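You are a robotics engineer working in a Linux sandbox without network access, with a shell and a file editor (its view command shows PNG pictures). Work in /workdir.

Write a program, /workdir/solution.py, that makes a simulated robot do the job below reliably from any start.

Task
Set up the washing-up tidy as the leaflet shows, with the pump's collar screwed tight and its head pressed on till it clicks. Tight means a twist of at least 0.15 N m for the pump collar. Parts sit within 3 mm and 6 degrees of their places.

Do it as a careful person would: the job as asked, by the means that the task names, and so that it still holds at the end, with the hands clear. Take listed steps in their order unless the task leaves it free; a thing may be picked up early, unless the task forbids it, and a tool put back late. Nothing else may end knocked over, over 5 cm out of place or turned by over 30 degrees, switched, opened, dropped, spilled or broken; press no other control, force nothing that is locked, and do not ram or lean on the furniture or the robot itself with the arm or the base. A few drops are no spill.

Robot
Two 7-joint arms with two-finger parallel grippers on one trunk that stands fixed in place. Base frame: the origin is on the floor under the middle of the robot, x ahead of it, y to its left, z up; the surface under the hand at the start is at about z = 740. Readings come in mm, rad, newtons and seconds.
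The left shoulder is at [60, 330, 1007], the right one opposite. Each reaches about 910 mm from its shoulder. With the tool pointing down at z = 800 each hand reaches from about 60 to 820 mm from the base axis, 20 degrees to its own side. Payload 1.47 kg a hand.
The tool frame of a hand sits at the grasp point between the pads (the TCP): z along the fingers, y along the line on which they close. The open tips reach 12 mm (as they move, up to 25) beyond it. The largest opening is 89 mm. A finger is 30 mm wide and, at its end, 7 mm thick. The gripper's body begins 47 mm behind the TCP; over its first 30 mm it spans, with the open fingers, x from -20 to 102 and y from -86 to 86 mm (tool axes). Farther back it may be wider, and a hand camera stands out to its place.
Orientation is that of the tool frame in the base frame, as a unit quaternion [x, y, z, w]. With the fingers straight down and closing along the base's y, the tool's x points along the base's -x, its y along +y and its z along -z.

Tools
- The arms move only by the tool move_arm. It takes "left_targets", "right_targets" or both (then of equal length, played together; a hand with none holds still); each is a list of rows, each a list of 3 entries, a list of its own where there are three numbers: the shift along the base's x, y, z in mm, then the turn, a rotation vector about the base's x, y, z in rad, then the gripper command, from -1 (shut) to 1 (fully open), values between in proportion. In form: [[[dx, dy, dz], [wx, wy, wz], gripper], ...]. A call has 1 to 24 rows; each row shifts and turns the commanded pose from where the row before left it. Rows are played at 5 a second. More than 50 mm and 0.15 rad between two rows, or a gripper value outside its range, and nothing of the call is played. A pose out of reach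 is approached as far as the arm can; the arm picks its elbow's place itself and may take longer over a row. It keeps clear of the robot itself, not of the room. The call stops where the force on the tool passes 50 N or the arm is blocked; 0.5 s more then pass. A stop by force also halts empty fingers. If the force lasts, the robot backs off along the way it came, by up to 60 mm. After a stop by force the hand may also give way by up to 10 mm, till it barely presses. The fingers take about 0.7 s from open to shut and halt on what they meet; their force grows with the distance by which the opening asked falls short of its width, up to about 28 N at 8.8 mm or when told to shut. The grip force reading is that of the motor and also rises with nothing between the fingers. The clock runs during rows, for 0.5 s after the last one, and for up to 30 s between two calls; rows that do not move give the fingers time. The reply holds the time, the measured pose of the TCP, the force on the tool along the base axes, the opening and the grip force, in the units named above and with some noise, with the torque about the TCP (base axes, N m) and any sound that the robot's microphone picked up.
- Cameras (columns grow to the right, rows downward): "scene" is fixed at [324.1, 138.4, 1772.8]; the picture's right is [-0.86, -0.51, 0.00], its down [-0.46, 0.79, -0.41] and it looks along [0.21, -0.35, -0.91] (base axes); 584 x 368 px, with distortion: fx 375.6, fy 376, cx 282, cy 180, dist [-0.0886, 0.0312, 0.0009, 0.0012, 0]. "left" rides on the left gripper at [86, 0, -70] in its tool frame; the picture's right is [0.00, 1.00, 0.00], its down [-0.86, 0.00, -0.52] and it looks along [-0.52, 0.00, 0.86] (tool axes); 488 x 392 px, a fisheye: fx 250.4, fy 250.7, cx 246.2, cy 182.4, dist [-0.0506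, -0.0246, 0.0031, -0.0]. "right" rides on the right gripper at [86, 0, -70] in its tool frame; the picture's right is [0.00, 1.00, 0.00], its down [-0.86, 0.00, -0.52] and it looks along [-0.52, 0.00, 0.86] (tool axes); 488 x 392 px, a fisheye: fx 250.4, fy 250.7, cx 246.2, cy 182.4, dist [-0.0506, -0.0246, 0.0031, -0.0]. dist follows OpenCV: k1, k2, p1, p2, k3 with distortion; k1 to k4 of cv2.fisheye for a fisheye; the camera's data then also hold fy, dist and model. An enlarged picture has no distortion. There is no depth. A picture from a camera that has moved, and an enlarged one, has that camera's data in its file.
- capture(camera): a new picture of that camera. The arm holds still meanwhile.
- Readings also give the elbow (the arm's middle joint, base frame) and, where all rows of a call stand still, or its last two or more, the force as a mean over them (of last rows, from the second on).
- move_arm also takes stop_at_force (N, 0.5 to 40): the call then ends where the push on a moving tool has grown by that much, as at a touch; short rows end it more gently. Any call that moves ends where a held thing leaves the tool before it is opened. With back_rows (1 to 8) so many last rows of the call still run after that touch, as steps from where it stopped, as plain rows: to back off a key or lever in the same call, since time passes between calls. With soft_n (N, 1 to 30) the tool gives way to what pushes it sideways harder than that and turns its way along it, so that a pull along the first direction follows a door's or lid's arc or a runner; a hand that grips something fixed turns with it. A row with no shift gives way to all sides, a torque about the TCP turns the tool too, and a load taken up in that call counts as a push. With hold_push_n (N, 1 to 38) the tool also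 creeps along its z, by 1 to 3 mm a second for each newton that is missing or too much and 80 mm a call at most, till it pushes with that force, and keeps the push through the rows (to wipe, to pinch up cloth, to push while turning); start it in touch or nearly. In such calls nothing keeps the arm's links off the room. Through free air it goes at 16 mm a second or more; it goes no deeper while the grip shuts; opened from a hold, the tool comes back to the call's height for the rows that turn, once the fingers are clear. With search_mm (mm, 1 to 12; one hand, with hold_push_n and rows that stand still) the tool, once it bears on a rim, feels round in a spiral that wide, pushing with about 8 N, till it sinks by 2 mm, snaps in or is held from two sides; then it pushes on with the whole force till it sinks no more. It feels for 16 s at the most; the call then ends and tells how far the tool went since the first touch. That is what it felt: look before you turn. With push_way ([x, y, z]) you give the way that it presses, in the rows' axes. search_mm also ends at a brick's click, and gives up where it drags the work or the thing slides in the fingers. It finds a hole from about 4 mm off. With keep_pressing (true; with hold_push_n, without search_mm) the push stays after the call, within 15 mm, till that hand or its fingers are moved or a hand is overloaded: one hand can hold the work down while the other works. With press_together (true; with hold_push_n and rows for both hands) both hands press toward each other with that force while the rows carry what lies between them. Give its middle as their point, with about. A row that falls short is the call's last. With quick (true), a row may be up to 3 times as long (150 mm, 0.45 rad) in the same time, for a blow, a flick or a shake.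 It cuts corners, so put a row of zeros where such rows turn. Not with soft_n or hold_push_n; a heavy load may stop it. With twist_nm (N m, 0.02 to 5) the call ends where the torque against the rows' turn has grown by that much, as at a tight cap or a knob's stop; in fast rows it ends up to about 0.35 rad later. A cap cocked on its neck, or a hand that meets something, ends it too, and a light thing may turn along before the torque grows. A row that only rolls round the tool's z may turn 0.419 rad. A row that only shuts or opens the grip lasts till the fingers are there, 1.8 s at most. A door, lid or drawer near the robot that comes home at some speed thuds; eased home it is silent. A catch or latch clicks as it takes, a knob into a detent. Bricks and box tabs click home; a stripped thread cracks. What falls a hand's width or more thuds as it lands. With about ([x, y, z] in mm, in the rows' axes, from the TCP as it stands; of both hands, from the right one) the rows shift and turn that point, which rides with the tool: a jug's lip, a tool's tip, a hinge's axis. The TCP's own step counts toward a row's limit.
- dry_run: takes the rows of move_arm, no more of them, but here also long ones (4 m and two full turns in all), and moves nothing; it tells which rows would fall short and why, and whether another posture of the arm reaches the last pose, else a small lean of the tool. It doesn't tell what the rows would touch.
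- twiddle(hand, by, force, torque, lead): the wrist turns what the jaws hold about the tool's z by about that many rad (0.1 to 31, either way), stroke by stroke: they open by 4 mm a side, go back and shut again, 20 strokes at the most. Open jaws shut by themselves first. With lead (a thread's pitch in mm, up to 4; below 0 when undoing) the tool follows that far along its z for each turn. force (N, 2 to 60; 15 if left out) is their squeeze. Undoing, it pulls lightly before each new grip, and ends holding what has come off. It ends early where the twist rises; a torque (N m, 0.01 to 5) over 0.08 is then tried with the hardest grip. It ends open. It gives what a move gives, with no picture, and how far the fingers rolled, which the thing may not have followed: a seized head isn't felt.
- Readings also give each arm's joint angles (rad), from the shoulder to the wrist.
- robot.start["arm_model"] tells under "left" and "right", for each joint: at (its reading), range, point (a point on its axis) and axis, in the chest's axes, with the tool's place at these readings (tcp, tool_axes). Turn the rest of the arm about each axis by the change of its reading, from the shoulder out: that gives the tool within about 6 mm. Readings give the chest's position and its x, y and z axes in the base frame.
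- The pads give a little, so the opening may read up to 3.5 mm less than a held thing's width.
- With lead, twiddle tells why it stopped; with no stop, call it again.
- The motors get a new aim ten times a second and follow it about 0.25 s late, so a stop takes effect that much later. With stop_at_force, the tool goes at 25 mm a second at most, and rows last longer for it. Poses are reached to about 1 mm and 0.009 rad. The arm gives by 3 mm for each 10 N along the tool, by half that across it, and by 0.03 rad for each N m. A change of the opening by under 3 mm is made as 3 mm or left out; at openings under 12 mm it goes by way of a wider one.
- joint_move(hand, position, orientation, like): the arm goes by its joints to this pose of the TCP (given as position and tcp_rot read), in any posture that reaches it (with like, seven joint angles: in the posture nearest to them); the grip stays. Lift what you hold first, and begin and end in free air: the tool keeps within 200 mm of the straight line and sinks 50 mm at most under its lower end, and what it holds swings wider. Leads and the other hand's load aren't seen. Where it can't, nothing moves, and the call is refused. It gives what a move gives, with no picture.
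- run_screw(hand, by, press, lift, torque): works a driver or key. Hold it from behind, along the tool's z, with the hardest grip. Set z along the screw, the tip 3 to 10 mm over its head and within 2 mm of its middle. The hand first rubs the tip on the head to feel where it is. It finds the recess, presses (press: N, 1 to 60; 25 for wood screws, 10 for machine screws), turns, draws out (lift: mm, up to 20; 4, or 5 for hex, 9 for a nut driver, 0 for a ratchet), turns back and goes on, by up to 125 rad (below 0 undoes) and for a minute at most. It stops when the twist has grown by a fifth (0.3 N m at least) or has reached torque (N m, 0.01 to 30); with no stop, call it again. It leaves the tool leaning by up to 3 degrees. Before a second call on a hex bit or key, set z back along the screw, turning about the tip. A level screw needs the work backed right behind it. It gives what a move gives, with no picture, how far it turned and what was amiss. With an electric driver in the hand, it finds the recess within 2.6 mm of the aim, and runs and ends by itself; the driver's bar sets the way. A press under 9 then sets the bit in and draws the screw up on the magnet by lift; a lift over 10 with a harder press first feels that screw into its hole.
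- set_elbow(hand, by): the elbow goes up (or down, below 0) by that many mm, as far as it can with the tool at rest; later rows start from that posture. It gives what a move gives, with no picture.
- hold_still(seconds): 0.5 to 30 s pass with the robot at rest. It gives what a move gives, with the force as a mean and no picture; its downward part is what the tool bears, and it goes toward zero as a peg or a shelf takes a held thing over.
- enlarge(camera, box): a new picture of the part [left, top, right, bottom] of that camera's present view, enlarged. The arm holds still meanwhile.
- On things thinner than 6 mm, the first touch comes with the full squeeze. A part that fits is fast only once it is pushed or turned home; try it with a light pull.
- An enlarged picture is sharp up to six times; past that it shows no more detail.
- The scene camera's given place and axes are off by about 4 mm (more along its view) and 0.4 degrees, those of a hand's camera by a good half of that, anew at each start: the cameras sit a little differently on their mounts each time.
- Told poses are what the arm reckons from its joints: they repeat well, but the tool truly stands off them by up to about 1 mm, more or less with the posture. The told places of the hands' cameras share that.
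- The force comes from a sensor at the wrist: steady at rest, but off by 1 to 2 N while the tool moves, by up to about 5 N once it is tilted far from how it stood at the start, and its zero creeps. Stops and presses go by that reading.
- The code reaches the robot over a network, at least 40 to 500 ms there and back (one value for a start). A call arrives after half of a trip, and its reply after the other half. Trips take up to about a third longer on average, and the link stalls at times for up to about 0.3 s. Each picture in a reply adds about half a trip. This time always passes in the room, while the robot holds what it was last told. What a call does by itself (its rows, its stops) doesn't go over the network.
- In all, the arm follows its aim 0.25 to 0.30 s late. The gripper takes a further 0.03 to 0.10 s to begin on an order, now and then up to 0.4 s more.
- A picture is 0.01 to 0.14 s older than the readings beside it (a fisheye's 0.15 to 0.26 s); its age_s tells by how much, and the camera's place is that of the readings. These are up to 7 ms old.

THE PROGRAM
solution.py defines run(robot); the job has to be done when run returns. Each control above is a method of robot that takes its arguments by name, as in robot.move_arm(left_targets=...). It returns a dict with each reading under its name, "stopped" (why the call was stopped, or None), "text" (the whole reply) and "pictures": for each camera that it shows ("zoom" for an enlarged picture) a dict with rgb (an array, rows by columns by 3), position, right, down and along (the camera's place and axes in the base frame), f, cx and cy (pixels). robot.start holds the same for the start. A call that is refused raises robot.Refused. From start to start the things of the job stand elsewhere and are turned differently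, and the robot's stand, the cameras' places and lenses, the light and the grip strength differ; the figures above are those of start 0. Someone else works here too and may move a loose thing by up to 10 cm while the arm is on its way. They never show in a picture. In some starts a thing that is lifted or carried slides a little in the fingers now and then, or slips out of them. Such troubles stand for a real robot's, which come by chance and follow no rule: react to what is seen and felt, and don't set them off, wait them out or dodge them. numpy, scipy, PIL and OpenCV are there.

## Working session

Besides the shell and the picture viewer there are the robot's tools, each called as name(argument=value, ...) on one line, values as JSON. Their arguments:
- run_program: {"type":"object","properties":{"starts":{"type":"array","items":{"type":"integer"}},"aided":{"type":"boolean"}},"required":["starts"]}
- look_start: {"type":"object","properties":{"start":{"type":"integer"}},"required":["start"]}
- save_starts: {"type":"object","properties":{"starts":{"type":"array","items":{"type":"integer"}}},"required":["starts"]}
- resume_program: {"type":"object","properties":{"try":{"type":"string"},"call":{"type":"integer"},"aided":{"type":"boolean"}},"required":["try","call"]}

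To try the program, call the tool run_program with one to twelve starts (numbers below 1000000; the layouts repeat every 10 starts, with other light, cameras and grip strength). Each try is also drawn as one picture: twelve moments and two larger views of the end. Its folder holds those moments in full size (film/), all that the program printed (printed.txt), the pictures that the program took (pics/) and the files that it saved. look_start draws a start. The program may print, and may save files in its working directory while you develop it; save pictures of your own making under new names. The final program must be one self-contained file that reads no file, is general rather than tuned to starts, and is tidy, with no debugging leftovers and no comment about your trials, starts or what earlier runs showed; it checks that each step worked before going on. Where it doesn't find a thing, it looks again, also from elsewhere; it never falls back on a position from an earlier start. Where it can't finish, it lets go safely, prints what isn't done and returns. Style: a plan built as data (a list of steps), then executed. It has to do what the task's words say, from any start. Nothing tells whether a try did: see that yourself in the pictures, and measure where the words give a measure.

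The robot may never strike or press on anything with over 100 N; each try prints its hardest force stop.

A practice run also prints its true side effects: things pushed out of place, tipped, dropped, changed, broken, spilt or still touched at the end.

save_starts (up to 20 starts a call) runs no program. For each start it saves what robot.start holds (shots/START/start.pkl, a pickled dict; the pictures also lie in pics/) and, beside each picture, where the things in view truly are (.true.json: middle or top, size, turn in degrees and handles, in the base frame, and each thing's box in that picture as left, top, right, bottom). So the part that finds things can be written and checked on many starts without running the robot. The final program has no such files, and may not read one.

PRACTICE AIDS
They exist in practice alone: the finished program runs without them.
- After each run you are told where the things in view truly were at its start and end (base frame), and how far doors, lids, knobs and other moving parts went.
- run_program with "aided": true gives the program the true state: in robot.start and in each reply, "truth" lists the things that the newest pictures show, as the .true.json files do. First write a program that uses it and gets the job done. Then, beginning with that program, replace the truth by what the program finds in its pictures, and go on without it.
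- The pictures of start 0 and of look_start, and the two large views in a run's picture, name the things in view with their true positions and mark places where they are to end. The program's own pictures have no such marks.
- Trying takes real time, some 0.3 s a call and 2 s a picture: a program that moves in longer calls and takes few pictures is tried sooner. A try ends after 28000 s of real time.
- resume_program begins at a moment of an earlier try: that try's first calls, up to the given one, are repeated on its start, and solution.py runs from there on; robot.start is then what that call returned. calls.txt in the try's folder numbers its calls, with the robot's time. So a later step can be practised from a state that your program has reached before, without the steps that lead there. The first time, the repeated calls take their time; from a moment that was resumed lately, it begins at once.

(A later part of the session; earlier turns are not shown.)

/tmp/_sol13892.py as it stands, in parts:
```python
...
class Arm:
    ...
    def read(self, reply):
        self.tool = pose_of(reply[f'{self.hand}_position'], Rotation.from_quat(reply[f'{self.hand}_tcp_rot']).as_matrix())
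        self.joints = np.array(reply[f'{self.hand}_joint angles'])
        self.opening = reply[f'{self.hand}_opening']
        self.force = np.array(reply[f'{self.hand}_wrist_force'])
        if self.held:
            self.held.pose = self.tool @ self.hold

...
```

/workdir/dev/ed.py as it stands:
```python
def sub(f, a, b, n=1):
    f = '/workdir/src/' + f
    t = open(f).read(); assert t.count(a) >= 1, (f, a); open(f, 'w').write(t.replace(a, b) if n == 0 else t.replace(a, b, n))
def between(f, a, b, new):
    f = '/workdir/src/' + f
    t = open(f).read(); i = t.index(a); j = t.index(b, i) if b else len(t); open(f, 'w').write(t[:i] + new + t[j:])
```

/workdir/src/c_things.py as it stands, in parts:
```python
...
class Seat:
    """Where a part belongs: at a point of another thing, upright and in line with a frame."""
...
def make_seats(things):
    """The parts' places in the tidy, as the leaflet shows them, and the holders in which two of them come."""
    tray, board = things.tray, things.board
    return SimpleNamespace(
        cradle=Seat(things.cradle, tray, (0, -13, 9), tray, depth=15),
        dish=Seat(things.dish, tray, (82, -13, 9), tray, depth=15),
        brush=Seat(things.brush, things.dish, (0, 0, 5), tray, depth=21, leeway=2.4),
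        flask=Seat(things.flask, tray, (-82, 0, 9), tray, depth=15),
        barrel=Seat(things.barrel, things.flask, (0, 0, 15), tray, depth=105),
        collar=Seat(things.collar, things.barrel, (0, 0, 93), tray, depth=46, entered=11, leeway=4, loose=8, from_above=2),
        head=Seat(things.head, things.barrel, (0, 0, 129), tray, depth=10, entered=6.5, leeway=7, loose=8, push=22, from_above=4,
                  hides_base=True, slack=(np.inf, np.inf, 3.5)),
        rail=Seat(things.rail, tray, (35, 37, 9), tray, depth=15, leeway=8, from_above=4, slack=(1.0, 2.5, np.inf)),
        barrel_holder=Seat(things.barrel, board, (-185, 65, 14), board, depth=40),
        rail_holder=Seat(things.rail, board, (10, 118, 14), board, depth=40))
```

```bash
cd /workdir && for f in runs/060_start15*/log.txt; do echo $f; awk '/^STEP 3/,/^STEP 4/' $f | grep -E "miss|brush" | cut -c1-170; grep "final palm" $f; done
```

```text
runs/060_start150/log.txt
STEP 3 stand the brush in its dish call 161 t 323.4 cpu 77
  move palm brush right cost 11.0 w 34 flaw 1.0 seat | tilt 25 az -23 cam 2 -> tilt 90 az 105 cam 105 at [ 549. -173.  764.] up [0. 0. 1.]
   [27] palm brush mid [ 766.4 -260.6  774.6] tilt 66.9 yaw 2.3 score 0.61 C 0.58 [0.56 0.68] share [0.97 1.  ] moved 1.5 {t67 s0.60 C0.52 g227 c0.85 | t67 s0.61 C0.55 g2
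>>> stand the brush in its dish: the fingers missed the palm brush
  seek palm brush [([756.0, -273.0, 763.0], 0.4), ([754.0, -274.0, 766.0], 0.37), ([737.0, -269.0, 779.0], 0.27)]
   [28] palm brush mid [ 756.6 -272.3  761.2] tilt 89.9 yaw -89.0 score 0.62 C 0.59 [0.63 0.64] share [0.92 1.  ] moved -1.0 {t90 s0.61 C0.54 g258 c0.94 | t90 s0.62 C0.56
  move palm brush right cost 13.0 w 42 flaw 0.0 set down | tilt 23 az 12 cam -1 -> tilt 22 az -90 cam -90 at [ 676. -264.  774.] up [-0. -1.  0.]
   [29] palm brush mid [ 757.  -272.1  760.9] tilt 89.9 yaw 4.0 score 0.61 C 0.36 [0.62 0.62] share [1. 1.] moved 0.5 {t90 s0.59 C0.36 g224 c0.94 | t90 s0.59 C0.36 g224 c
   [30] palm brush mid [ 757.9 -272.5  787.6] tilt 89.7 yaw -90.6 score 0.57 C 0.45 [0.62 0.57] share [0.47 0.88] moved 2.0 
  move palm brush right cost 11.9 w 42 flaw 0.0 set down | tilt 23 az 12 cam -1 -> tilt 23 az -91 cam -91 at [ 676. -264.  774.] up [-0. -1.  0.]
  move palm brush right cost 4.6 w 34 flaw 1.0 seat | tilt 45 az 89 cam 90 -> tilt 45 az 150 cam -30 at [ 549. -173.  764.] up [0. 0. 1.]
   [31] palm brush mid [ 674.6 -300.6  772.2] tilt 89.1 yaw -172.1 score 0.60 C 0.53 [0.59 0.63] share [1. 1.] moved 1.8 {t89 s0.60 C0.53 g264 c0.93 | t89 s0.61 C0.51 g26
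   [32] palm brush mid [ 674.1 -300.5  797.9] tilt 88.7 yaw -19.8 score 0.61 C 0.50 [0.62 0.62] share [0.94 0.93] moved 0.7 
  move palm brush right cost 1.7 w 34 flaw 1.0 seat | tilt 44 az 88 cam 89 -> tilt 45 az 150 cam -29 at [ 549. -173.  764.] up [0. 0. 1.]
   [33] palm brush mid [ 547.3 -173.6  828.8] tilt 0.7 yaw 150.8 score 0.56 C 0.50 [0.62 0.53] share [0.81 0.91] moved 1.9 
   [34] brush dish mid [ 548.7 -172.6  771.9] tilt 0.1 yaw -15.0 score 0.68 C 0.56 [0.79 0.62] share [0.47 0.56] moved 0.7 
   miss [  1.1   1.1 -29.    0.2   0.6  -0. ]
   [35] palm brush mid [ 549.1 -172.7  801.2] tilt 0.2 yaw 150.2 score 0.64 C 0.64 [0.72 0.59] share [0.8  0.76] moved 0.5 
   [36] brush dish mid [ 548.8 -172.4  772.5] tilt 0.1 yaw -14.9 score 0.83 C 0.55 [0.86 0.86] share [0.41 0.38] moved 0.6 
   seated miss [-0.1  0.3 -0.9 -0.1 -0.2 -0. ] True askew [0. 0. 0.]
   final palm brush [-0.4  0.2 -0.8  0.1 -0.1  0. ] True False
runs/060_start151/log.txt
STEP 3 stand the brush in its dish call 158 t 270.0 cpu 75
  move palm brush right cost 1.3 w 42 flaw 0.0 seat | tilt 0 az 154 cam 144 -> tilt 0 az 0 cam 120 at [548. -73. 764.] up [0. 0. 1.]
   [26] palm brush mid [ 697.2 -175.7  786.5] tilt 0.1 yaw -39.4 score 0.58 C 0.53 [0.53 0.65] share [0.89 1.  ] moved 0.4 {t0 s0.56 C0.49 g192 c0.92 | t0 s0.56 C0.47 g18
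   [27] palm brush mid [ 696.9 -176.6  811.8] tilt 0.7 yaw -49.2 score 0.53 C 0.48 [0.53 0.55] share [0.43 0.9 ] moved 1.2 
  move palm brush right cost 0.6 w 42 flaw 0.0 seat | tilt 0 az -52 cam 144 -> tilt 1 az -55 cam 165 at [548. -73. 764.] up [0. 0. 1.]
   [28] palm brush mid [549.3 -73.3 830.6] tilt 0.5 yaw -19.4 score 0.59 C 0.54 [0.61 0.59] share [0.56 0.9 ] moved 0.7 
   [29] brush dish mid [548.  -71.6 772.9] tilt 0.0 yaw -75.2 score 0.74 C 0.55 [0.75 0.78] share [0.44 0.48] moved 1.4 
   miss [ -1.3   2.  -29.9   0.5   0.   -0. ]
   [30] palm brush mid [547.9 -71.2 801.7] tilt 0.1 yaw -15.6 score 0.69 C 0.74 [0.58 0.81] share [0.72 0.85] moved 0.6 
   [31] brush dish mid [548.2 -71.3 772.9] tilt 0.0 yaw -75.6 score 0.80 C 0.66 [0.79 0.87] share [0.43 0.48] moved 0.3 
   seated miss [ 0.4 -0.2 -0.9 -0.1 -0.1 -0. ] True askew [0. 0. 0.]
   final palm brush [-0.  -0.1 -1.6  0.   0.   0. ] True False
runs/060_start152/log.txt
STEP 3 stand the brush in its dish call 156 t 269.4 cpu 72
  move palm brush right cost 9.5 w 34 flaw 1.0 seat | tilt 23 az -32 cam -176 -> tilt 68 az 120 cam -60 at [ 548. -173.  764.] up [0. 0. 1.]
   [26] palm brush mid [ 767.5 -261.3  779.4] tilt 49.0 yaw -178.0 score 0.56 C 0.47 [0.57 0.58] share [0.84 1.  ] moved 0.4 {t49 s0.57 C0.46 g197 c0.84 | t49 s0.56 C0.46
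   [27] palm brush mid [ 768.2 -262.   803.8] tilt 50.2 yaw -15.4 score 0.61 C 0.58 [0.56 0.65] share [0.47 0.95] moved 0.4 
  move palm brush right cost 5.6 w 34 flaw 1.0 seat | tilt 23 az -31 cam -177 -> tilt 69 az 120 cam -62 at [ 548. -173.  764.] up [0. 0. 1.]
   [28] palm brush mid [ 547.9 -172.9  830.4] tilt 0.6 yaw 117.2 score 0.59 C 0.66 [0.52 0.68] share [0.87 0.94] moved 1.3 
   [29] brush dish mid [ 548.3 -172.7  772.2] tilt 0.2 yaw -16.9 score 0.75 C 0.58 [0.8  0.75] share [0.47 0.65] moved 0.7 
   miss [ -0.    0.1 -30.3  -0.2   0.6  -0. ]
   [30] palm brush mid [ 549.2 -172.5  800.6] tilt 2.0 yaw 118.2 score 0.55 C 0.50 [0.55 0.57] share [0.8  0.74] moved 0.8 
   [31] brush dish mid [ 548.2 -172.4  772.4] tilt 0.1 yaw -13.7 score 0.72 C 0.50 [0.82 0.68] share [0.42 0.4 ] moved 0.4 
   seated miss [-0.5 -1.1 -0.3 -1.9 -0.7  0. ] True askew [0. 0. 0.]
   final palm brush [-0.5 -1.5 -0.9 -1.4 -0.8 -0. ] True False
runs/060_start153/log.txt
STEP 3 stand the brush in its dish call 158 t 263.8 cpu 74
  move palm brush right cost 1.3 w 42 flaw 0.0 seat | tilt 0 az -136 cam 38 -> tilt 0 az 0 cam 165 at [ 550. -121.  765.] up [0. 0. 1.]
   [26] palm brush mid [ 715.9 -174.4  787.1] tilt 0.1 yaw -137.8 score 0.61 C 0.55 [0.57 0.66] share [1. 1.] moved 1.1 {t0 s0.59 C0.53 g219 c0.87 | t0 s0.59 C0.51 g215 c
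   [27] palm brush mid [ 715.4 -174.8  811.6] tilt 0.4 yaw -139.1 score 0.53 C 0.43 [0.52 0.55] share [0.73 0.91] moved 0.4 
  move palm brush right cost 0.5 w 42 flaw 0.0 seat | tilt 1 az -45 cam 38 -> tilt 1 az -25 cam 45 at [ 550. -121.  765.] up [0. 0. 1.]
   [28] palm brush mid [ 549.5 -121.   831.8] tilt 0.4 yaw -133.1 score 0.58 C 0.50 [0.54 0.62] share [0.52 0.9 ] moved 1.3 
   [29] brush dish mid [ 548.4 -120.2  773.2] tilt 0.1 yaw -15.2 score 0.77 C 0.58 [0.79 0.81] share [0.47 0.45] moved 1.2 
   miss [ -1.4   0.8 -30.7   0.1   0.4  -0. ]
   [30] palm brush mid [ 548.2 -120.3  801.4] tilt 0.2 yaw -135.5 score 0.68 C 0.67 [0.63 0.75] share [0.75 0.85] moved 1.5 
   [31] brush dish mid [ 548.2 -120.7  772.5] tilt 0.1 yaw -14.6 score 0.82 C 0.68 [0.8 0.9] share [0.42 0.47] moved 0.9 
   seated miss [-0.1 -0.4 -1.  -0.   0.2  0. ] True askew [0. 0. 0.]
   final palm brush [-0.4 -0.4 -0.6  0.2  0.3 -0. ] True False
runs/060_start154/log.txt
STEP 3 stand the brush in its dish call 177 t 362.2 cpu 82
  move palm brush right cost 1.3 w 42 flaw 0.0 seat | tilt 0 az 161 cam -69 -> tilt 0 az 0 cam -60 at [550. -72. 765.] up [0. 0. 1.]
   [28] palm brush mid [ 645.9 -180.   786.6] tilt 0.1 yaw 113.0 score 0.59 C 0.47 [0.59 0.61] share [1. 1.] moved 0.7 {t0 s0.57 C0.48 g212 c0.93 | t0 s0.57 C0.48 g210 c0
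   [29] palm brush mid [ 646.  -178.8  811.4] tilt 0.3 yaw 111.2 score 0.49 C 0.39 [0.55 0.45] share [0.82 0.9 ] moved 1.3 
  move palm brush right cost 0.5 w 42 flaw 0.0 seat | tilt 0 az -61 cam -69 -> tilt 1 az -43 cam -60 at [550. -72. 765.] up [0. 0. 1.]
   [30] palm brush mid [549.7 -72.1 831.5] tilt 0.2 yaw 117.7 score 0.55 C 0.43 [0.58 0.55] share [0.83 0.92] moved 1.3 
   [31] brush dish mid [549.4 -71.6 772.9] tilt 0.0 yaw -13.3 score 0.75 C 0.56 [0.78 0.76] share [0.48 0.47] moved 0.4 
   miss [ -0.2   0.3 -30.7  -0.2  -0.1  -0. ]
   [32] palm brush mid [550.3 -72.1 801.5] tilt 0.3 yaw 121.2 score 0.68 C 0.69 [0.63 0.75] share [0.8  0.84] moved 0.5 
   [33] brush dish mid [549.7 -71.7 772.8] tilt 0.0 yaw -14.2 score 0.82 C 0.66 [0.81 0.87] share [0.42 0.48] moved 0.3 
   seated miss [-0.8  0.5 -0.9  0.1  0.3 -0. ] True askew [0. 0. 0.]
   final palm brush [-1.1  0.4 -0.8  0.1  0.3 -0. ] True False
runs/060_start155/log.txt
STEP 3 stand the brush in its dish call 154 t 327.2 cpu 74
  move palm brush right cost 1.3 w 42 flaw 0.0 seat | tilt 0 az 61 cam 110 -> tilt 0 az 0 cam 120 at [ 599. -172.  765.] up [0. 0. 1.]
   [26] BAD palm brush mid [ 738.7 -280.8  790.6] tilt 4.5 yaw -69.6 score 0.13 C 0.05 [0.15 0.1 ] share [1. 1.] moved 7.4 {t5 s0.13 C0.05 g-54 c0.59 | t90 s0.18 C0.17 g-
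>>> stand the brush in its dish: the palm brush is not where it was
  seek palm brush [([705.0, -231.0, 787.0], 0.56)]
   [27] palm brush mid [ 704.4 -232.4  787.8] tilt 0.1 yaw -138.1 score 0.61 C 0.46 [0.64 0.6 ] share [1. 1.] moved -1.0 {t0 s0.61 C0.48 g232 c0.89 | t0 s0.60 C0.50 g231 
  move palm brush right cost 1.3 w 42 flaw 0.0 seat | tilt 0 az -145 cam -10 -> tilt 0 az 0 cam 120 at [ 599. -172.  765.] up [0. 0. 1.]
   [28] palm brush mid [ 705.3 -230.   787.9] tilt 0.2 yaw -137.1 score 0.64 C 0.55 [0.62 0.67] share [0.9 1. ] moved 2.5 {t0 s0.61 C0.52 g220 c0.88 | t0 s0.62 C0.56 g225
   [29] palm brush mid [ 704.7 -229.9  812.8] tilt 0.8 yaw 166.8 score 0.48 C 0.46 [0.53 0.46] share [0.84 0.91] moved 0.3 
  move palm brush right cost 0.7 w 42 flaw 0.0 seat | tilt 0 az -95 cam -10 -> tilt 1 az -80 cam -45 at [ 599. -172.  765.] up [0. 0. 1.]
   [30] palm brush mid [ 599.1 -171.7  830.9] tilt 0.7 yaw 140.7 score 0.53 C 0.47 [0.51 0.57] share [0.77 0.91] moved 0.3 
   [31] brush dish mid [ 601.3 -173.5  771.3] tilt 0.1 yaw -60.9 score 0.54 C 0.34 [0.6  0.51] share [0.46 0.43] moved 3.7 
   miss [  2.   -1.4 -31.7   0.7   0.2  -0. ]
   [32] palm brush mid [ 601.3 -174.4  803.1] tilt 0.2 yaw 137.6 score 0.69 C 0.68 [0.67 0.74] share [0.81 0.85] moved 1.2 
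   [33] brush dish mid [ 601.3 -173.7  772.1] tilt 0.0 yaw -58.8 score 0.62 C 0.40 [0.69 0.59] share [0.45 0.42] moved 0.8 
   seated miss [ 0.2  0.8 -3.2 -0.  -0.2  0. ] True askew [0. 0. 0.]
   final palm brush [-1.3  1.3 -1.5 -0.  -0.3 -0. ] True False
runs/060_start156/log.txt
STEP 3 stand the brush in its dish call 156 t 276.0 cpu 89
  move palm brush right cost 1.2 w 42 flaw 0.0 seat | tilt 0 az 99 cam -65 -> tilt 0 az 0 cam 60 at [548. -21. 765.] up [0. 0. 1.]
   [26] palm brush mid [688.6 -69.3 786.9] tilt 0.1 yaw 112.9 score 0.61 C 0.49 [0.6  0.64] share [1. 1.] moved 0.6 {t0 s0.58 C0.48 g214 c0.94 | t0 s0.58 C0.49 g212 c0.93
   [27] palm brush mid [688.2 -68.8 811.7] tilt 0.2 yaw 115.7 score 0.54 C 0.51 [0.5  0.58] share [0.83 0.89] moved 0.9 
  move palm brush right cost 0.4 w 42 flaw 0.0 seat | tilt 0 az -122 cam -65 -> tilt 0 az -129 cam -105 at [548. -21. 765.] up [0. 0. 1.]
   [28] palm brush mid [547.8 -21.6 832. ] tilt 0.1 yaw 74.4 score 0.56 C 0.53 [0.57 0.58] share [0.67 0.88] moved 1.4 
   [29] brush dish mid [548.2 -20.5 772.8] tilt 0.1 yaw 119.5 score 0.73 C 0.58 [0.73 0.77] share [0.49 0.48] moved 0.3 
   miss [  0.3   1.1 -31.4   0.1   0.    0. ]
   [30] palm brush mid [548.9 -19.8 801.6] tilt 0.2 yaw 77.8 score 0.70 C 0.71 [0.66 0.77] share [0.78 0.86] moved 0.2 
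   [31] brush dish mid [548.5 -20.3 772.9] tilt 0.0 yaw 121.8 score 0.86 C 0.73 [0.85 0.91] share [0.42 0.5 ] moved 0.4 
   seated miss [-0.4 -0.3 -0.9  0.2 -0.  -0. ] True askew [0. 0. 0.]
   final palm brush [-0.7 -0.5 -1.8  0.2  0.   0. ] True False
runs/060_start157/log.txt
STEP 3 stand the brush in its dish call 157 t 277.2 cpu 74
  move palm brush right cost 1.2 w 42 flaw 0.0 seat | tilt 0 az 120 cam -120 -> tilt 0 az 0 cam 150 at [ 547. -123.  763.] up [0. 0. 1.]
   [26] palm brush mid [ 679.6 -238.4  786.7] tilt 0.1 yaw -68.3 score 0.60 C 0.52 [0.61 0.62] share [0.95 1.  ] moved 0.5 {t0 s0.59 C0.50 g213 c0.90 | t0 s0.60 C0.52 g21
   [27] palm brush mid [ 679.2 -237.   812.3] tilt 1.6 yaw 53.1 score 0.47 C 0.38 [0.49 0.46] share [0.69 0.87] moved 1.1 
  move palm brush right cost 1.2 w 42 flaw 0.0 seat | tilt 0 az -4 cam -120 -> tilt 2 az -38 cam 135 at [ 547. -123.  763.] up [0. 0. 1.]
   [28] palm brush mid [ 546.4 -123.3  829.9] tilt 1.4 yaw -48.4 score 0.64 C 0.60 [0.66 0.64] share [0.54 0.88] moved 0.7 
   [29] brush dish mid [ 548.4 -122.   772.9] tilt 0.1 yaw -179.8 score 0.69 C 0.55 [0.72 0.71] share [0.55 0.47] moved 2.3 
   miss [  1.2   1.6 -29.1   0.5   1.3   0. ]
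   [30] palm brush mid [ 548.7 -122.4  801.4] tilt 0.2 yaw -46.5 score 0.67 C 0.67 [0.63 0.74] share [0.78 0.85] moved 0.7 
   [31] brush dish mid [ 548.4 -122.6  772.6] tilt 0.1 yaw 179.6 score 0.79 C 0.69 [0.81 0.83] share [0.39 0.54] moved 0.7 
   seated miss [-0.2 -0.3 -1.  -0.  -0.2  0. ] True askew [0. 0. 0.]
   final palm brush [-0.4 -0.2 -0.8  0.1 -0.1  0. ] True False
runs/060_start158/log.txt
STEP 3 stand the brush in its dish call 156 t 262.1 cpu 73
  move palm brush right cost 8.1 w 34 flaw 1.0 seat | tilt 16 az -34 cam -180 -> tilt 68 az 120 cam -60 at [ 548. -220.  765.] up [0. 0. 1.]
   [26] palm brush mid [ 765.6 -245.2  777.7] tilt 54.2 yaw -93.1 score 0.59 C 0.50 [0.57 0.62] share [0.87 1.  ] moved 1.5 {t54 s0.59 C0.48 g209 c0.88 | t54 s0.59 C0.52 
   [27] palm brush mid [ 768.  -245.2  802.2] tilt 56.9 yaw -18.0 score 0.69 C 0.68 [0.65 0.73] share [0.62 0.94] moved 1.9 
  move palm brush right cost 9.0 w 34 flaw 1.0 seat | tilt 16 az -34 cam -180 -> tilt 70 az 46 cam -139 at [ 548. -220.  765.] up [0. 0. 1.]
   [28] palm brush mid [ 549.4 -220.9  830.3] tilt 1.9 yaw 43.5 score 0.61 C 0.64 [0.57 0.68] share [0.91 0.94] moved 1.5 
   [29] brush dish mid [ 548.8 -221.2  772.6] tilt 0.2 yaw 108.1 score 0.78 C 0.72 [0.8  0.81] share [0.46 0.65] moved 1.1 
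   miss [ -1.6  -0.8 -29.8  -0.8   1.7   0. ]
   [30] palm brush mid [ 549.2 -220.6  801.5] tilt 2.6 yaw 44.5 score 0.65 C 0.54 [0.64 0.68] share [0.79 0.73] moved 0.5 
   [31] brush dish mid [ 549.8 -220.5  773.1] tilt 0.1 yaw 103.9 score 0.83 C 0.53 [0.85 0.87] share [0.42 0.41] moved 1.3 
   seated miss [-0.7 -0.9 -0.5 -1.5  2.1  0. ] True askew [0. 0. 0.]
   final palm brush [-1.6 -0.5 -1.1 -0.7  2.1  0. ] True False
runs/060_start159/log.txt
STEP 3 stand the brush in its dish call 152 t 277.6 cpu 74
  move palm brush right cost 1.2 w 42 flaw 0.0 seat | tilt 0 az 41 cam -114 -> tilt 0 az 0 cam -0 at [549. -71. 765.] up [0. 0. 1.]
   [26] palm brush mid [ 671.1 -139.   787.1] tilt 0.1 yaw 66.4 score 0.55 C 0.40 [0.58 0.54] share [1. 1.] moved 0.5 {t0 s0.56 C0.45 g200 c0.91 | t0 s0.55 C0.43 g191 c0.
   [27] palm brush mid [ 670.8 -138.7  812.3] tilt 0.4 yaw 67.0 score 0.47 C 0.44 [0.54 0.43] share [0.66 0.9 ] moved 1.0 
  move palm brush right cost 0.7 w 42 flaw 0.0 seat | tilt 0 az 33 cam -115 -> tilt 0 az -172 cam -31 at [549. -71. 765.] up [0. 0. 1.]
   [28] palm brush mid [549.4 -70.9 831.7] tilt 0.5 yaw 152.4 score 0.57 C 0.50 [0.62 0.55] share [0.69 0.91] moved 1.0 
   [29] brush dish mid [548.4 -70.9 772.9] tilt 0.1 yaw 120.5 score 0.68 C 0.55 [0.81 0.59] share [0.48 0.45] moved 0.5 
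   miss [ -0.7  -0.1 -30.9  -0.1  -0.5  -0. ]
   [30] palm brush mid [549.2 -70.8 801.3] tilt 0.3 yaw 148.4 score 0.67 C 0.59 [0.66 0.69] share [0.77 0.84] moved 0.5 
   [31] brush dish mid [548.4 -70.8 772.7] tilt 0.0 yaw 118.5 score 0.78 C 0.60 [0.8  0.82] share [0.41 0.48] moved 0.3 
   seated miss [-0.9  0.1 -0.8  0.1  0.3 -0. ] True askew [0. 0. 0.]
   final palm brush [-1.1 -0.2 -1.3  0.   0.2  0. ] True False
```

```bash
cd /workdir && export OMP_NUM_THREADS=1 OPENBLAS_NUM_THREADS=1 && python3 - <<'E'
exec(open('dev/ed.py').read())
sub('c_things.py',"brush=Seat(things.brush, things.dish, (0, 0, 5), tray, depth=21, leeway=2.4),","brush=Seat(things.brush, tray, (82, -13, 14), tray, depth=21, leeway=2.4),")
E
cat src/f_room.py; cat dev/sim.py | head -80
```

```text
# ---------------------------------------------------------------- keeping clear, and choosing paths and grips

FAR = 40.0                                  # gaps wider than this are all alike
BERTH = 30.0                                # the gap that an arm on its way keeps where it can
BENCH_FRONT = 270.0                         # nothing stands nearer to the robot than this
HOVER = 9.0                                 # a part is lined up this high over the rim of its seat
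FUNNEL = np.array([(0, 0, 20, 20), (0, 0, 55, 45), (0, 0, 130, 80)])    # balls that fill the space a hand needs over a part
LEAVE = 4.0                                 # a part may be let go this high over the board
DETOUR = 6.0                                # the cost of setting a part down to take it anew
STRETCH = 880.0                             # a part that lies farther from the shoulders may have to be raked in
BLADES = [pose_of((0, 0, 135.5)), *pose_of((60, 0, 50), ON_END) @ spins(2)]     # where the rail rakes, with z pointing out


class Room:
    """What an arm has to keep clear of: the bench, its walls, the things on it and the other arm."""

    def __init__(self, things, other_arm, floor, walls):
        self.floor, self.walls = floor, walls
        self.points = np.vstack([carry(thing.pose, thing.skin) for thing in things] + [np.zeros((1, 3))])
        self.top = self.points[:, 2].max()
        self.tree, self.coarse_tree = (cKDTree(self.points[::step], 32, False, balanced_tree=False) for step in (1, 6))
        self.other_arm = other_arm[other_arm[:, 3] > 5]
        self.other_tree = cKDTree(self.other_arm[:, :3])

    def clearance(self, balls, enough=12):
        """The narrowest gap that each set of balls leaves; small balls that leave `enough` count as far from the things."""
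        centres, radii = balls[..., :3], balls[..., 3]
        x, y, z = np.moveaxis(centres, -1, 0)
        to_walls = np.minimum(self.walls[0] - x, y - self.walls[1])
        gaps = np.minimum(np.minimum(z - np.where(x > BENCH_FRONT, self.floor, TABLE), to_walls) - radii, FAR)
        for radius in np.unique(radii[:1]):
            low = (radii == radius) & (z < self.top + radius + FAR)
            tree, reach = (self.coarse_tree, FAR) if radius > 12 else (self.tree, enough)
            gaps[low] = np.minimum(gaps[low], tree.query(centres[low], eps=0.05, distance_upper_bound=radius + reach)[0] - radius)
        big = radii > 5
        gaps[big] = np.minimum(gaps[big], self.to_other_arm(balls[big]) - 15)
        return gaps.min(axis=-1)

    def to_other_arm(self, balls):
        apart, nearest = self.other_tree.query(balls[..., :3])
        return apart - self.other_arm[nearest, 3] - balls[..., 3]

    def in_sight(self, eyes, points):
        """For each eye, the share of the points that it sees."""
        rays = eyes[:, None] - points
        steps = points[:, None] + unit(rays)[:, :, None] * np.arange(10, 200, 6)[:, None]
        blocked = (self.tree.query(steps, distance_upper_bound=4)[0] < 4).any(axis=2)
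        return 1 - (blocked | [screened(eye, points, self.other_arm) for eye in eyes]).mean(axis=1)

    def lets_slide(self, thing, shift):
        """Whether the thing can be drawn that way without running into another."""
        gaps = self.clearance(moved_balls(shifted(thing.pose, np.linspace(0, shift, 14) + 7 * Z), thing.balls))
        return gaps.min() > min(gaps[0], 2) - 1.5

    def rise(self, thing, pose):
        """How far the thing has to be lifted to come free of its neighbours."""
        heights = np.arange(25, 150, 10)
        gaps = self.clearance(moved_balls(shifted(pose, np.outer(heights, Z)), thing.balls))
        return heights[np.argmax(np.minimum(gaps, 8) - heights / 40)]


def strides(a, b):
    """How far apart postures are, in steps of about 2 cm of the arm's sweep."""
    return np.abs(a - b) @ [36, 36, 24, 24, 14, 14, 7]


def waypoints(arm, ends, count):
    """Postures through which a route may lead: drawn back from its ends, or strewn between them and the parked one."""
    seeds = ends.repeat(count, axis=0)
    tools = backed(arm.tools(seeds), CHANCE.uniform(-10, 80, len(seeds)))
    drawn, valid = arm.solve(shifted(tools, CHANCE.normal(60 * Z, (25, 25, 40), (len(seeds), 3))), seeds)
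    strewn = CHANCE.dirichlet((0.6, 0.6, 0.6), 4 * count) @ [*ends, np.append(PARKED[:6], ends[:, 6].mean())]
    strewn = np.clip(strewn + CHANCE.normal(0, (0.2, 0.25, 0, 0.2, 0.3, 0.25, 0.3), strewn.shape), LOWEST, HIGHEST)
    return np.vstack([drawn[valid], strewn[strain(strewn) < 4]])


def find_route(arm, room, goal, count=14):
    """Postures that lead the arm to `goal` through free air, or None; more waypoints are drawn where a few don't do."""
    ends = np.array([arm.joints, goal])
    end_gaps = room.clearance(arm.balls(ends), BERTH)

    def crowding(postures):
        """For each posture, the cost of passing there; near the ends it need not be much freer than they are."""
        gaps, far = room.clearance(arm.balls(postures), BERTH), strides(postures[:, None], ends)
        wanted, least = (np.minimum((end_gaps + gain * far).min(axis=1), most) for gain, most in ((4, BERTH), (0.8, 14)))
        return np.where(gaps < np.maximum(least - 3, min(1, end_gaps[0] - 1)), np.inf, np.maximum(wanted - gaps, 0) ** 2 / 100)

    if crowding(np.linspace(*ends, int(strides(*ends)) + 3)).sum() < 1:
        return [goal]
    stops = waypoints(arm, ends, count)
    stops = np.vstack([ends, stops[crowding(stops) < 0.3]])
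    lengths, tight = strides(stops[:, None], stops), np.maximum(BERTH - room.clearance(arm.balls(stops), BERTH), 0)
    costs, walked, route = 1 + lengths / 60 * (1 + (tight[:, None] + tight) / 4), set(), None
    for _ in range(5 * count):
        before, path = dijkstra(costs, indices=1, return_predecessors=True)[1], [0]
        while path[-1] != 1 and before[0] >= 0:
            path.append(before[path[-1]])
        legs = [leg for leg in itertools.pairwise(path) if leg not in walked]
        for a, b in legs:
            costs[a, b] = costs[b, a] = costs[a, b] + crowding(np.linspace(stops[a], stops[b], int(lengths[a, b]) + 3)).sum()
        walked.update(legs)
        total = sum(costs[leg] for leg in itertools.pairwise(path))
        if 0 < total < (route[0] if route else np.inf):
            route = total, list(stops[path[1:]])
        if not legs:
            break
    return route[1] if route else find_route(arm, room, goal, 3 * count) if count < 40 and end_gaps[1] > 1 else None


def short_legs(arm, start, end, bow=6.0):
    """Postures from `start` on to `end`, between which no part of the arm or its load goes farther than `bow` off a straight line."""
    first, middle, last = arm.balls(np.linspace(start, end, 3))[..., :3]
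    return np.linspace(start, end, int(np.sqrt(length(middle - (first + last) / 2).max() / bow)) + 2)[1:]


def over_bench(tools, widths):
    """Which of these tool poses point down or level, and keep the hand off the bench."""
    able = tools[:, 2, 2] < 0.1
    for width in np.unique(widths):
        which, balls = able & (widths == width), hand_balls(round(width))
        able[which] = (tools[which, 2, :3] @ balls[:, :3].T - balls[:, 3]).min(axis=1) + tools[which, 2, 3] > TABLE + 1
    return able


def rate_grips(arm, room, poses, grips, rise):
    """The cost of reaching in to each grip at each pose and of rising from there; inf where it can't be done."""
    tools = poses @ grips['tool']
    costs, able = np.full(len(tools), np.inf), over_bench(tools, grips['width'])
    for width in np.unique(grips['width'][able]):
        wide, shut, live = hand_balls(gap_for(width)), hand_balls(round(width)), able & (grips['width'] == width)
        at, away, above = tools[live], withdrawn(tools[live], grips['stand_off'][live]), shifted(tools[live], rise * Z)
        joints, valid = arm.solve(at)
        ends = [arm.solve(end, joints) for end in (away, above)]
        for end_joints, end_valid in ends:
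            valid &= end_valid & (np.abs(end_joints - joints).max(axis=1) < 0.9)
        gaps = np.where(valid, FAR, -FAR)
        sweeps = [(wide, at), (shut, at), (wide, (2 * at + away) / 3), (wide, (at + 2 * away) / 3), (wide, away),
                  (shut, (2 * at + above) / 3), (shut, (at + 2 * above) / 3), (shut, above)]
        for balls, stations in sweeps:
            free = gaps > 0.8
            gaps[free] = np.minimum(gaps[free], room.clearance(moved_balls(stations[free], balls)))
        for posture in (joints, ends[0][0]) if (gaps > 0.8).any() else ():
            free = gaps > 0.8
            gaps[free] = np.minimum(gaps[free], room.clearance(arm.limb_balls(posture[free])))
        awkward = np.max([strain(posture) for posture in (joints, ends[0][0], ends[1][0])], axis=0)
        lean = angle_between(at[:, :3, 2], -Z) / (35 * DEG)
        costs[live] = np.where(gaps > 0.8, lean ** 2 + awkward + (np.maximum(7 - gaps, 0) / 3.5) ** 2, np.inf)
    return costs


def best_turns(arm, room, poses, sides, grips, rise):
    """For each pose and grip: the least cost over a thing's equal sides, and the pose, so turned, that has it."""
    variants = np.broadcast_to(np.array(poses)[:, None, None] @ spins(sides), (len(poses), len(grips), sides, 4, 4))
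    each = np.broadcast_to(grips[None, :, None], variants.shape[:3])
    costs = rate_grips(arm, room, variants.reshape(-1, 4, 4), each.ravel(), rise).reshape(variants.shape[:3])
    return costs.min(axis=2), np.take_along_axis(variants, costs.argmin(axis=2)[..., None, None, None], axis=2)[:, :, 0]


def rate_pose(pose, sides, rise, arm, room, grips):
    """For each grip: the cost of taking or leaving a thing in a pose, and that pose, turned so that the grip suits."""
    (costs,), (poses,) = best_turns(arm, room, [pose], sides, grips, rise)
    return costs, poses


def rate_seating(seat, arm, room, grips):
    costs, ends = rate_pose(seat.pose, seat.part.sides, seat.depth + HOVER + 15, arm, room, grips)
    lean = angle_between(grips['tool'][:, :3, 2], -Z) / (35 * DEG)
    return costs + seat.from_above * lean ** 2 + seat.push * np.maximum(grips['flaw'] - 2, 0), ends


def stopovers(room, thing, board):
    """For each way of resting that is nearly as upright as the thing is now, or more so: poses just over free spots of the board."""
    spots = carry(board.pose, [(x, y, 10 + LEAVE) for x in range(-230, 231, 20) for y in range(-90, 91, 20)])
    taken = room.points[room.points[:, 2] > spots[0, 2], :2]
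    freedom = np.minimum(cKDTree(taken).query(spots[:, :2])[0], 110) - length(spots - thing.middle) / 20
    best = spots[np.argmax(freedom)]
    second = spots[np.argmax(np.where(length(spots - best) > 200, freedom, -np.inf))]
    for rest in [rest for rest in thing.rests if thing.pose[2, 2] - 0.75 < rest[2, 2] < thing.pose[2, 2] + 1.5] or thing.rests:
        turns = spins(8 if abs(rest[2, 2]) < 0.9 else max(8 // thing.sides, 1)) @ turned(0.3 * thing.stopovers * Z)
        yield np.concatenate([pose_of(spot) @ turns @ rest for spot in (best, second)])


@dataclass
class Move:
    """How to take a thing and where to put it."""
    cost: float = np.inf
    arm: Arm = None
    grip: np.void = None
    start: np.ndarray = None    # the thing's pose now, turned so that the grip suits
    end: np.ndarray = None      # its pose after the move; for a rake, its poses at both ends of the stroke
    kind: str = None            # 'seat', 'set down', 'drag' or 'rake'


def ways_to_take(rooms, thing, grips, sides):
    """For each arm that can take the thing, or holds it: its room, its grips, their costs and the poses that suit them."""
    holder = next((arm for arm in rooms if arm.held is thing), None)
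    if holder:
        grip = thing.grip(inv(holder.hold), holder.grip['width'], holder.grip['flaw'])
        yield holder, rooms[holder], grip, np.zeros(1), thing.pose[None]
        return
    for arm, room in rooms.items():
        costs, starts = rate_pose(thing.pose, sides, room.rise(thing, thing.pose), arm, room, grips)
        elsewhere = length(arm.tool[:3, 3] - thing.middle) > thing.mesh.radius + 80
        costs = costs + grips['flaw'] + thing.doubt(grips) + 0.5 * elsewhere
        best = np.argsort(costs)[:np.isfinite(costs).sum()]
        if len(best):
            yield arm, room, grips[best], costs[best], starts[best]


def better_move(best, takes, rate, extra, kind):
    """The cheapest of `best` and the moves that begin with one of the takes and end as `rate` tells, at an extra cost."""
    for arm, room, grips, costs, starts in takes:
        for first in range(0, len(grips), 30):
            if extra + costs[first] < best.cost:
                ends = zip(*rate(arm, room, grips[first:first + 30]))
                moves = [Move(extra + costs[i] + more, arm, grips[i], starts[i], end, kind) for i, (more, end) in enumerate(ends, first)]
                best = min([best] + moves, key=attrgetter('cost'))
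    return best


def onward_costs(rooms, seat, places):
    """For places with one way of resting: the cost of seating the part from there; a guess where that takes a further stopover."""
    thing, onward, places = seat.part, 55 + 20 * (1 - places[:, 2, 2]), shifted(places, -(LEAVE + 1) * Z)
    grips = thing.grips[over_bench(places[0] @ thing.grips['tool'], thing.grips['width'])]
    grips = grips[np.argsort(grips['flaw'] + 3 * grips['tool'][:, 2, 2])[:max(400 // thing.sides, 24)]]
    for arm, room in rooms.items():
        costs = rate_seating(seat, arm, room, grips)[0] + grips['flaw']
        best = np.argsort(costs)[:24]
        onward = np.minimum(onward, (best_turns(arm, room, places, thing.sides, grips[best], 25)[0] + costs[best]).min(axis=1))
    return onward


def plan_move(rooms, seat, board, direct=True):
    """The best move of a part to its seat, if it may go there directly, or else to a stopover from where it gets there."""
    thing = seat.part
    takes = list(ways_to_take(rooms, thing, thing.grips, thing.sides))
    best = better_move(Move(), takes, partial(rate_seating, seat), 0, 'seat') if direct else Move()
    if takes and best.cost > DETOUR + 4:
        options = [option for places in stopovers(takes[0][1], thing, board) for option in zip(onward_costs(rooms, seat, places), places)]
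        for onward, place in sorted(options, key=itemgetter(0)):
            best = better_move(best, takes, partial(rate_pose, place, thing.sides, 25), DETOUR + onward, 'set down')
    return best


def rate_dragging(thing, shift, arm, room, grips):
    costs = [rate_grips(arm, room, shifted(thing.pose, share * shift), grips, 25) for share in (1 / 3, 2 / 3, 1)]
    return np.max(costs, axis=0), [shifted(thing.pose, shift)] * len(grips)


def touches(thing, count=1500):
    """Tool poses, drawn by chance, in which the shut finger tips rest on a thing's top; the nearer its middle, the better."""
    skin = carry(thing.pose, thing.skin)
    flaws = 0.6 * length(skin - skin.mean(axis=0)) - skin[:, 2]
    spots = CHANCE.choice(np.flatnonzero(flaws < flaws.min() + 10), count)
    leans, rolls = CHANCE.normal(0, 30 * DEG, (count, 3)) * (1, 1, 0), CHANCE.uniform(0, 2 * np.pi, (count, 1)) * Z
    tools = pose_of(skin[spots]) @ turned(leans) @ turned(rolls) @ turned(np.pi * X)
    tools = inv(thing.pose) @ tools @ pose_of(np.clip(10 * tools[:, 2, :3], -1, 1) * (14, 6, tip_length(0)))
    return np.concatenate([thing.grip(tool, 0, flaw) for tool, flaw in zip(tools, (flaws[spots] - flaws.min()) / 2)
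                           if thing.gap_to(tool, 0) > -2.5])


def plan_drag(rooms, thing):
    """The best way to draw a thing out of a tight spot, with the shut finger tips pressed on its top."""
    takes, room, best = list(ways_to_take(rooms, thing, touches(thing), 1)), next(iter(rooms.values())), Move()
    top = np.append(thing.middle[:2], carry(thing.pose, thing.feet)[:, 2].max())
    shifts = np.vstack([np.multiply(reach, fan(X, Z, 16)) for reach in (30, 60, 100)])
    crowding = sum(FAR - room.clearance(moved_balls(pose_of(top + shifts), ball[None])) for ball in FUNNEL) / 4
    for cost, shift in sorted(zip(crowding + length(shifts) / 40, shifts), key=itemgetter(0)):
        if room.lets_slide(thing, shift):
            best = better_move(best, takes, partial(rate_dragging, thing, shift), cost, 'drag')
    return best


def strokes(room, rail, part, shoulders):
    """Strokes that draw a part toward a shoulder, with the rail sloping down behind it: a cost and the rail's first and last pose."""
    feet, middle = carry(part.pose, part.feet), part.middle
    for way, pull in itertools.product(fan(X, Z, 18), (80, 130)):
        left = length(middle - (pull - 14) * way - shoulders).min()
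        if left < length(middle - shoulders).min() - 35 and room.lets_slide(part, -pull * way):
            across, behind = np.cross(Z, way), middle + (((feet - middle) @ way).max() + 14) * way
            for blade, slope, aside in itertools.product(BLADES, (15, 30, 45), (-15, 15)):
                axes = rot(slope * DEG * across) @ np.column_stack([across, Z, way])
                first = pose_of(np.append((behind + aside * across)[:2], feet[:, 2].min() + 9), axes) @ inv(blade)
                sweep = shifted(first, np.vstack([np.linspace(45 * Z, 0, 4), np.linspace(0, -pull * way, 12)]))
                gap = room.clearance(moved_balls(sweep, rail.balls)).min()
                if gap > 2:
                    yield max(left - STRETCH, 0) / 10, sweep[[3, -1]]


def rate_stroke(ends, arm, room, grips):
    """For each grip: the cost of a stroke with the rail, and its poses at both ends, turned so that the grip suits."""
    costs, firsts = rate_pose(ends[0], 2, 45, arm, room, grips)
    lasts, able = shifted(firsts, (ends[1] - ends[0])[:3, 3]), np.isfinite(costs)
    for poses in ((firsts + lasts) / 2, lasts) if able.any() else ():
        costs[able] = np.maximum(costs[able], rate_grips(arm, room, poses[able], grips[able], 45))
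    return costs, np.stack([firsts, lasts], axis=1)


def plan_rake(rooms, rail, part):
    """The best way to take the rail and rake a part that lies far off nearer with it."""
    shoulders, best = np.array([arm.pivots[0] for arm in rooms]), Move()
    if length(part.middle - shoulders).min() > STRETCH:
        takes = list(ways_to_take(rooms, rail, rail.grips, rail.sides))
        for cost, ends in sorted(strokes(next(iter(rooms.values())), rail, part, shoulders), key=itemgetter(0)):
            best = better_move(best, takes, partial(rate_stroke, ends), cost, 'rake')
    return best


def plan_view(arm, room, screens, points, unlike, distances, steepness):
    """Postures, the best first, from which the arm's camera sees the points well, from another side than the eyes in `unlike`."""
    middle = points.mean(axis=0)
    ways = np.array([rot(turn * Z) @ rot(-slope * DEG * Y) @ X for slope in (28, 42, 56, 70, 82) for turn in np.arange(16) * np.pi / 8])
    eyes = np.vstack([middle + distance * ways for distance in distances])
    aims = unit(middle - eyes)
    level = unit(np.cross(aims, Z))
    cameras = pose_of(eyes, np.stack([level, np.cross(aims, level), aims], axis=2))[:, None] @ spins(8) @ turned(-10 * DEG * X)
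    joints, valid = arm.solve(cameras.reshape(-1, 4, 4) @ inv(CAMERA))
    joints, eyes, valid = np.vstack([joints, arm.joints]), np.vstack([eyes, (arm.tool @ CAMERA)[:3, 3]]), np.append(valid, True)
    merits = 8 * (1 - screens.in_sight(eyes, points)) + length(eyes - middle) / 200 + (unit(eyes - middle)[:, 2] - steepness) ** 2 * 12
    thinness = np.linalg.inv(np.cov(points.T) + 4 * np.eye(3))
    face_on = np.sqrt((unit(eyes - middle) @ thinness * unit(eyes - middle)).sum(axis=1) / np.linalg.eigvalsh(thinness)[-1])
    merits += (np.maximum(0.45 - face_on, 0) / 0.15) ** 2
    for eye in unlike:
        merits += (np.maximum(60 * DEG - angle_between(eyes - middle, eye - middle), 0) / (22 * DEG)) ** 2
    seen = carry(inv(arm.tool @ CAMERA), points)
    valid[-1] = (angle_between(seen, unit((0, -0.3, 1))) < 30 * DEG).all()
    costs = np.append(merits[:-1].repeat(8) + 0.8, merits[-1]) + strain(joints) + np.abs(joints - arm.joints).max(axis=1) / 4
    best = [i for i in np.argsort(np.where(valid, costs, np.inf))[:150] if valid[i]]
    balls = arm.balls(joints[best])
    costs = (costs[best] + (np.maximum(FAR - room.clearance(balls), 0) / 6) ** 2
             + (np.maximum(120 - room.to_other_arm(balls).min(axis=1), 0) / 40) ** 2)
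    return [joints[best[i]] for i in np.argsort(costs)[:4] if costs[i] < 30]
"""Kinematic stand-in for the robot, with perfect sight, to fuzz the planning."""
exec(open('/workdir/dev/t_seq.py').read())
import io, contextlib
TRUTH, STATS, OUT = {}, {}, []
def log(*a): OUT.append(' '.join(map(str, a)))
def print(*a, **k): OUT.append('>>> ' + ' '.join(map(str, a))); STATS.setdefault('say', []).append(' '.join(map(str, a)))
def show(*a): pass
def note(*a): pass
def verdict(rig): pass
def skip_step(rig, k, step): log('STEP', k, step.title); return k == 0
def count(k): STATS[k] = STATS.get(k, 0) + 1
def true_hit(rig, arm, joints):
    room = rig.room(arm); g = room.to_other_arm(arm.balls(joints)).min()
    if g < 0: log('   ARMS TOUCH %.0f' % g); count('arms touch')
def fake_call(rig, control, **a):
    count('calls'); stopped = None
    if control == 'joint_move':
        arm = next(x for x in rig.arms if x.hand == a['hand']); true_hit(rig, arm, np.linspace(arm.joints, a['like'], 20))
        arm.joints = np.array(a['like']); arm.tool = pose_of(a['position'], Rotation.from_quat(a['orientation']).as_matrix()); count('joint moves')
        if arm.held and DROPS.get(arm.held.name) and RNG.random() < 0.7 and STATS.get('lifted') is arm.held and arm.joints is not None:
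            DROPS[arm.held.name] -= 1; t = arm.held; TRUTH[t.name] = drop_pose(rig, t, t.middle); arm.held = None; arm.opening = 0; t.lose()
            log('   DROP', t.name, np.round(carry(TRUTH[t.name], t.mesh.middle)), np.round(TRUTH[t.name][2, :3], 2)); raise Setback('slipped (put in by the test)')
    elif control == 'move_arm':
        arm = next(x for x in rig.arms if x.hand + '_targets' in a); rows = a[arm.hand + '_targets']; tool = arm.tool
        for shift, turn, order in rows: tool = pose_of(tool[:3, 3] + shift, rot(turn) @ tool[:3, :3])
        if a.get('stop_at_force') == 4: tool = shifted(tool, 8 * Z); stopped = 'force'
        if not np.allclose(tool, arm.tool):
            (j,), (ok,) = arm.solve(tool[None], arm.joints)
            if not ok: (j,), (ok,) = arm.solve(tool[None], j)
            if not ok: log('   UNREACHED', np.round(j, 2)); count('unreached')
            true_hit(rig, arm, j[None])
            if PRESSED.get('thing'): TRUTH[PRESSED['thing'].name] = shifted(TRUTH[PRESSED['thing'].name], (tool - arm.tool)[:3, 3] * (1, 1, 0))
            arm.joints, arm.tool = j, tool
        arm.opening = (order + 1) * 44 if order > -1 else GRIPW.get(arm.hand, 0)
        if order > -1: GRIPW.pop(arm.hand, None)
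    elif control == 'twiddle': stopped = 'torque'
    for arm in rig.arms:
        if arm.held: TRUTH[arm.held.name] = arm.held.pose = arm.tool @ arm.hold; STATS['lifted'] = arm.held
    return stopped
GRIPW, DROPS, PRESSED = {}, {}, {}
Rig.call = fake_call
_close = close_on
def close_on(rig, arm, thing, at, grip):
    GRIPW[arm.hand] = 0; o = rig.open_to
    def open_to(arm_, opening):
        if opening == 0: GRIPW[arm.hand] = grip['width'] - 1
        o(arm_, opening)
    rig.open_to = open_to
    try: _close(rig, arm, thing, at, grip)
    finally: del rig.open_to
def push_down(rig, arm, depth, most): rig.clicks += 1
def snap(rig, arm, points):
    local = carry(inv(arm.tool @ CAMERA), points.mean(axis=0)[None])[0]
    if angle_between(local, Z) > 50 * DEG: count('no picture'); log('   NO PICTURE', arm.hand); return None
    return SimpleNamespace(eye=(arm.tool @ CAMERA)[:3, 3], arm=arm)
Rig.snap = snap
_watch = Rig.watch
def watch(rig, arm, *a, **k):
    ok = _watch(rig, arm, *a, **k)
    if not ok: count('no view'); log('   NO VIEW', arm.hand)
    return ok
Rig.watch = watch
def good(g): g.closure = 1; g.pose = TRUTH[g.thing.name]; g.scores, g.shares, g.spans = np.ones(2), np.ones(2), np.ones(2); return g
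def fit(guesses, *a, **k): return [good(g) for g in guesses]
def refit(g, *a): return good(g)
class Search:
    def __init__(s, thing, views, others): s.thing = thing
    def candidates(s, *a, **k): p = TRUTH[s.thing.name]; MERITS[id(p)] = 1; return [p]
    def best(s, poses):
        return good(Guess(s.thing, None, LOOSE)) if length(carry(poses[0] - TRUTH[s.thing.name], s.thing.mesh.middle)) < 45 else None
def guess_hold(rig, arm, views): return Guess(arm.held, arm.held.pose, LOOSE)
_find = find_route
def find_route(arm, room, goal, count=14):
    t0 = time.process_time(); r = _find(arm, room, goal, count)
    if count == 14:
        STATS['route s'] = round(STATS.get('route s', 0) + time.process_time() - t0, 1)
        if r is None: globals()['count']('no route')
        else:
            path = np.vstack([np.linspace(a, b, int(strides(a, b)) + 3) for a, b in itertools.pairwise([arm.joints, *r])])
            balls = arm.balls(path); small = balls[0, :, 3] < 30
```

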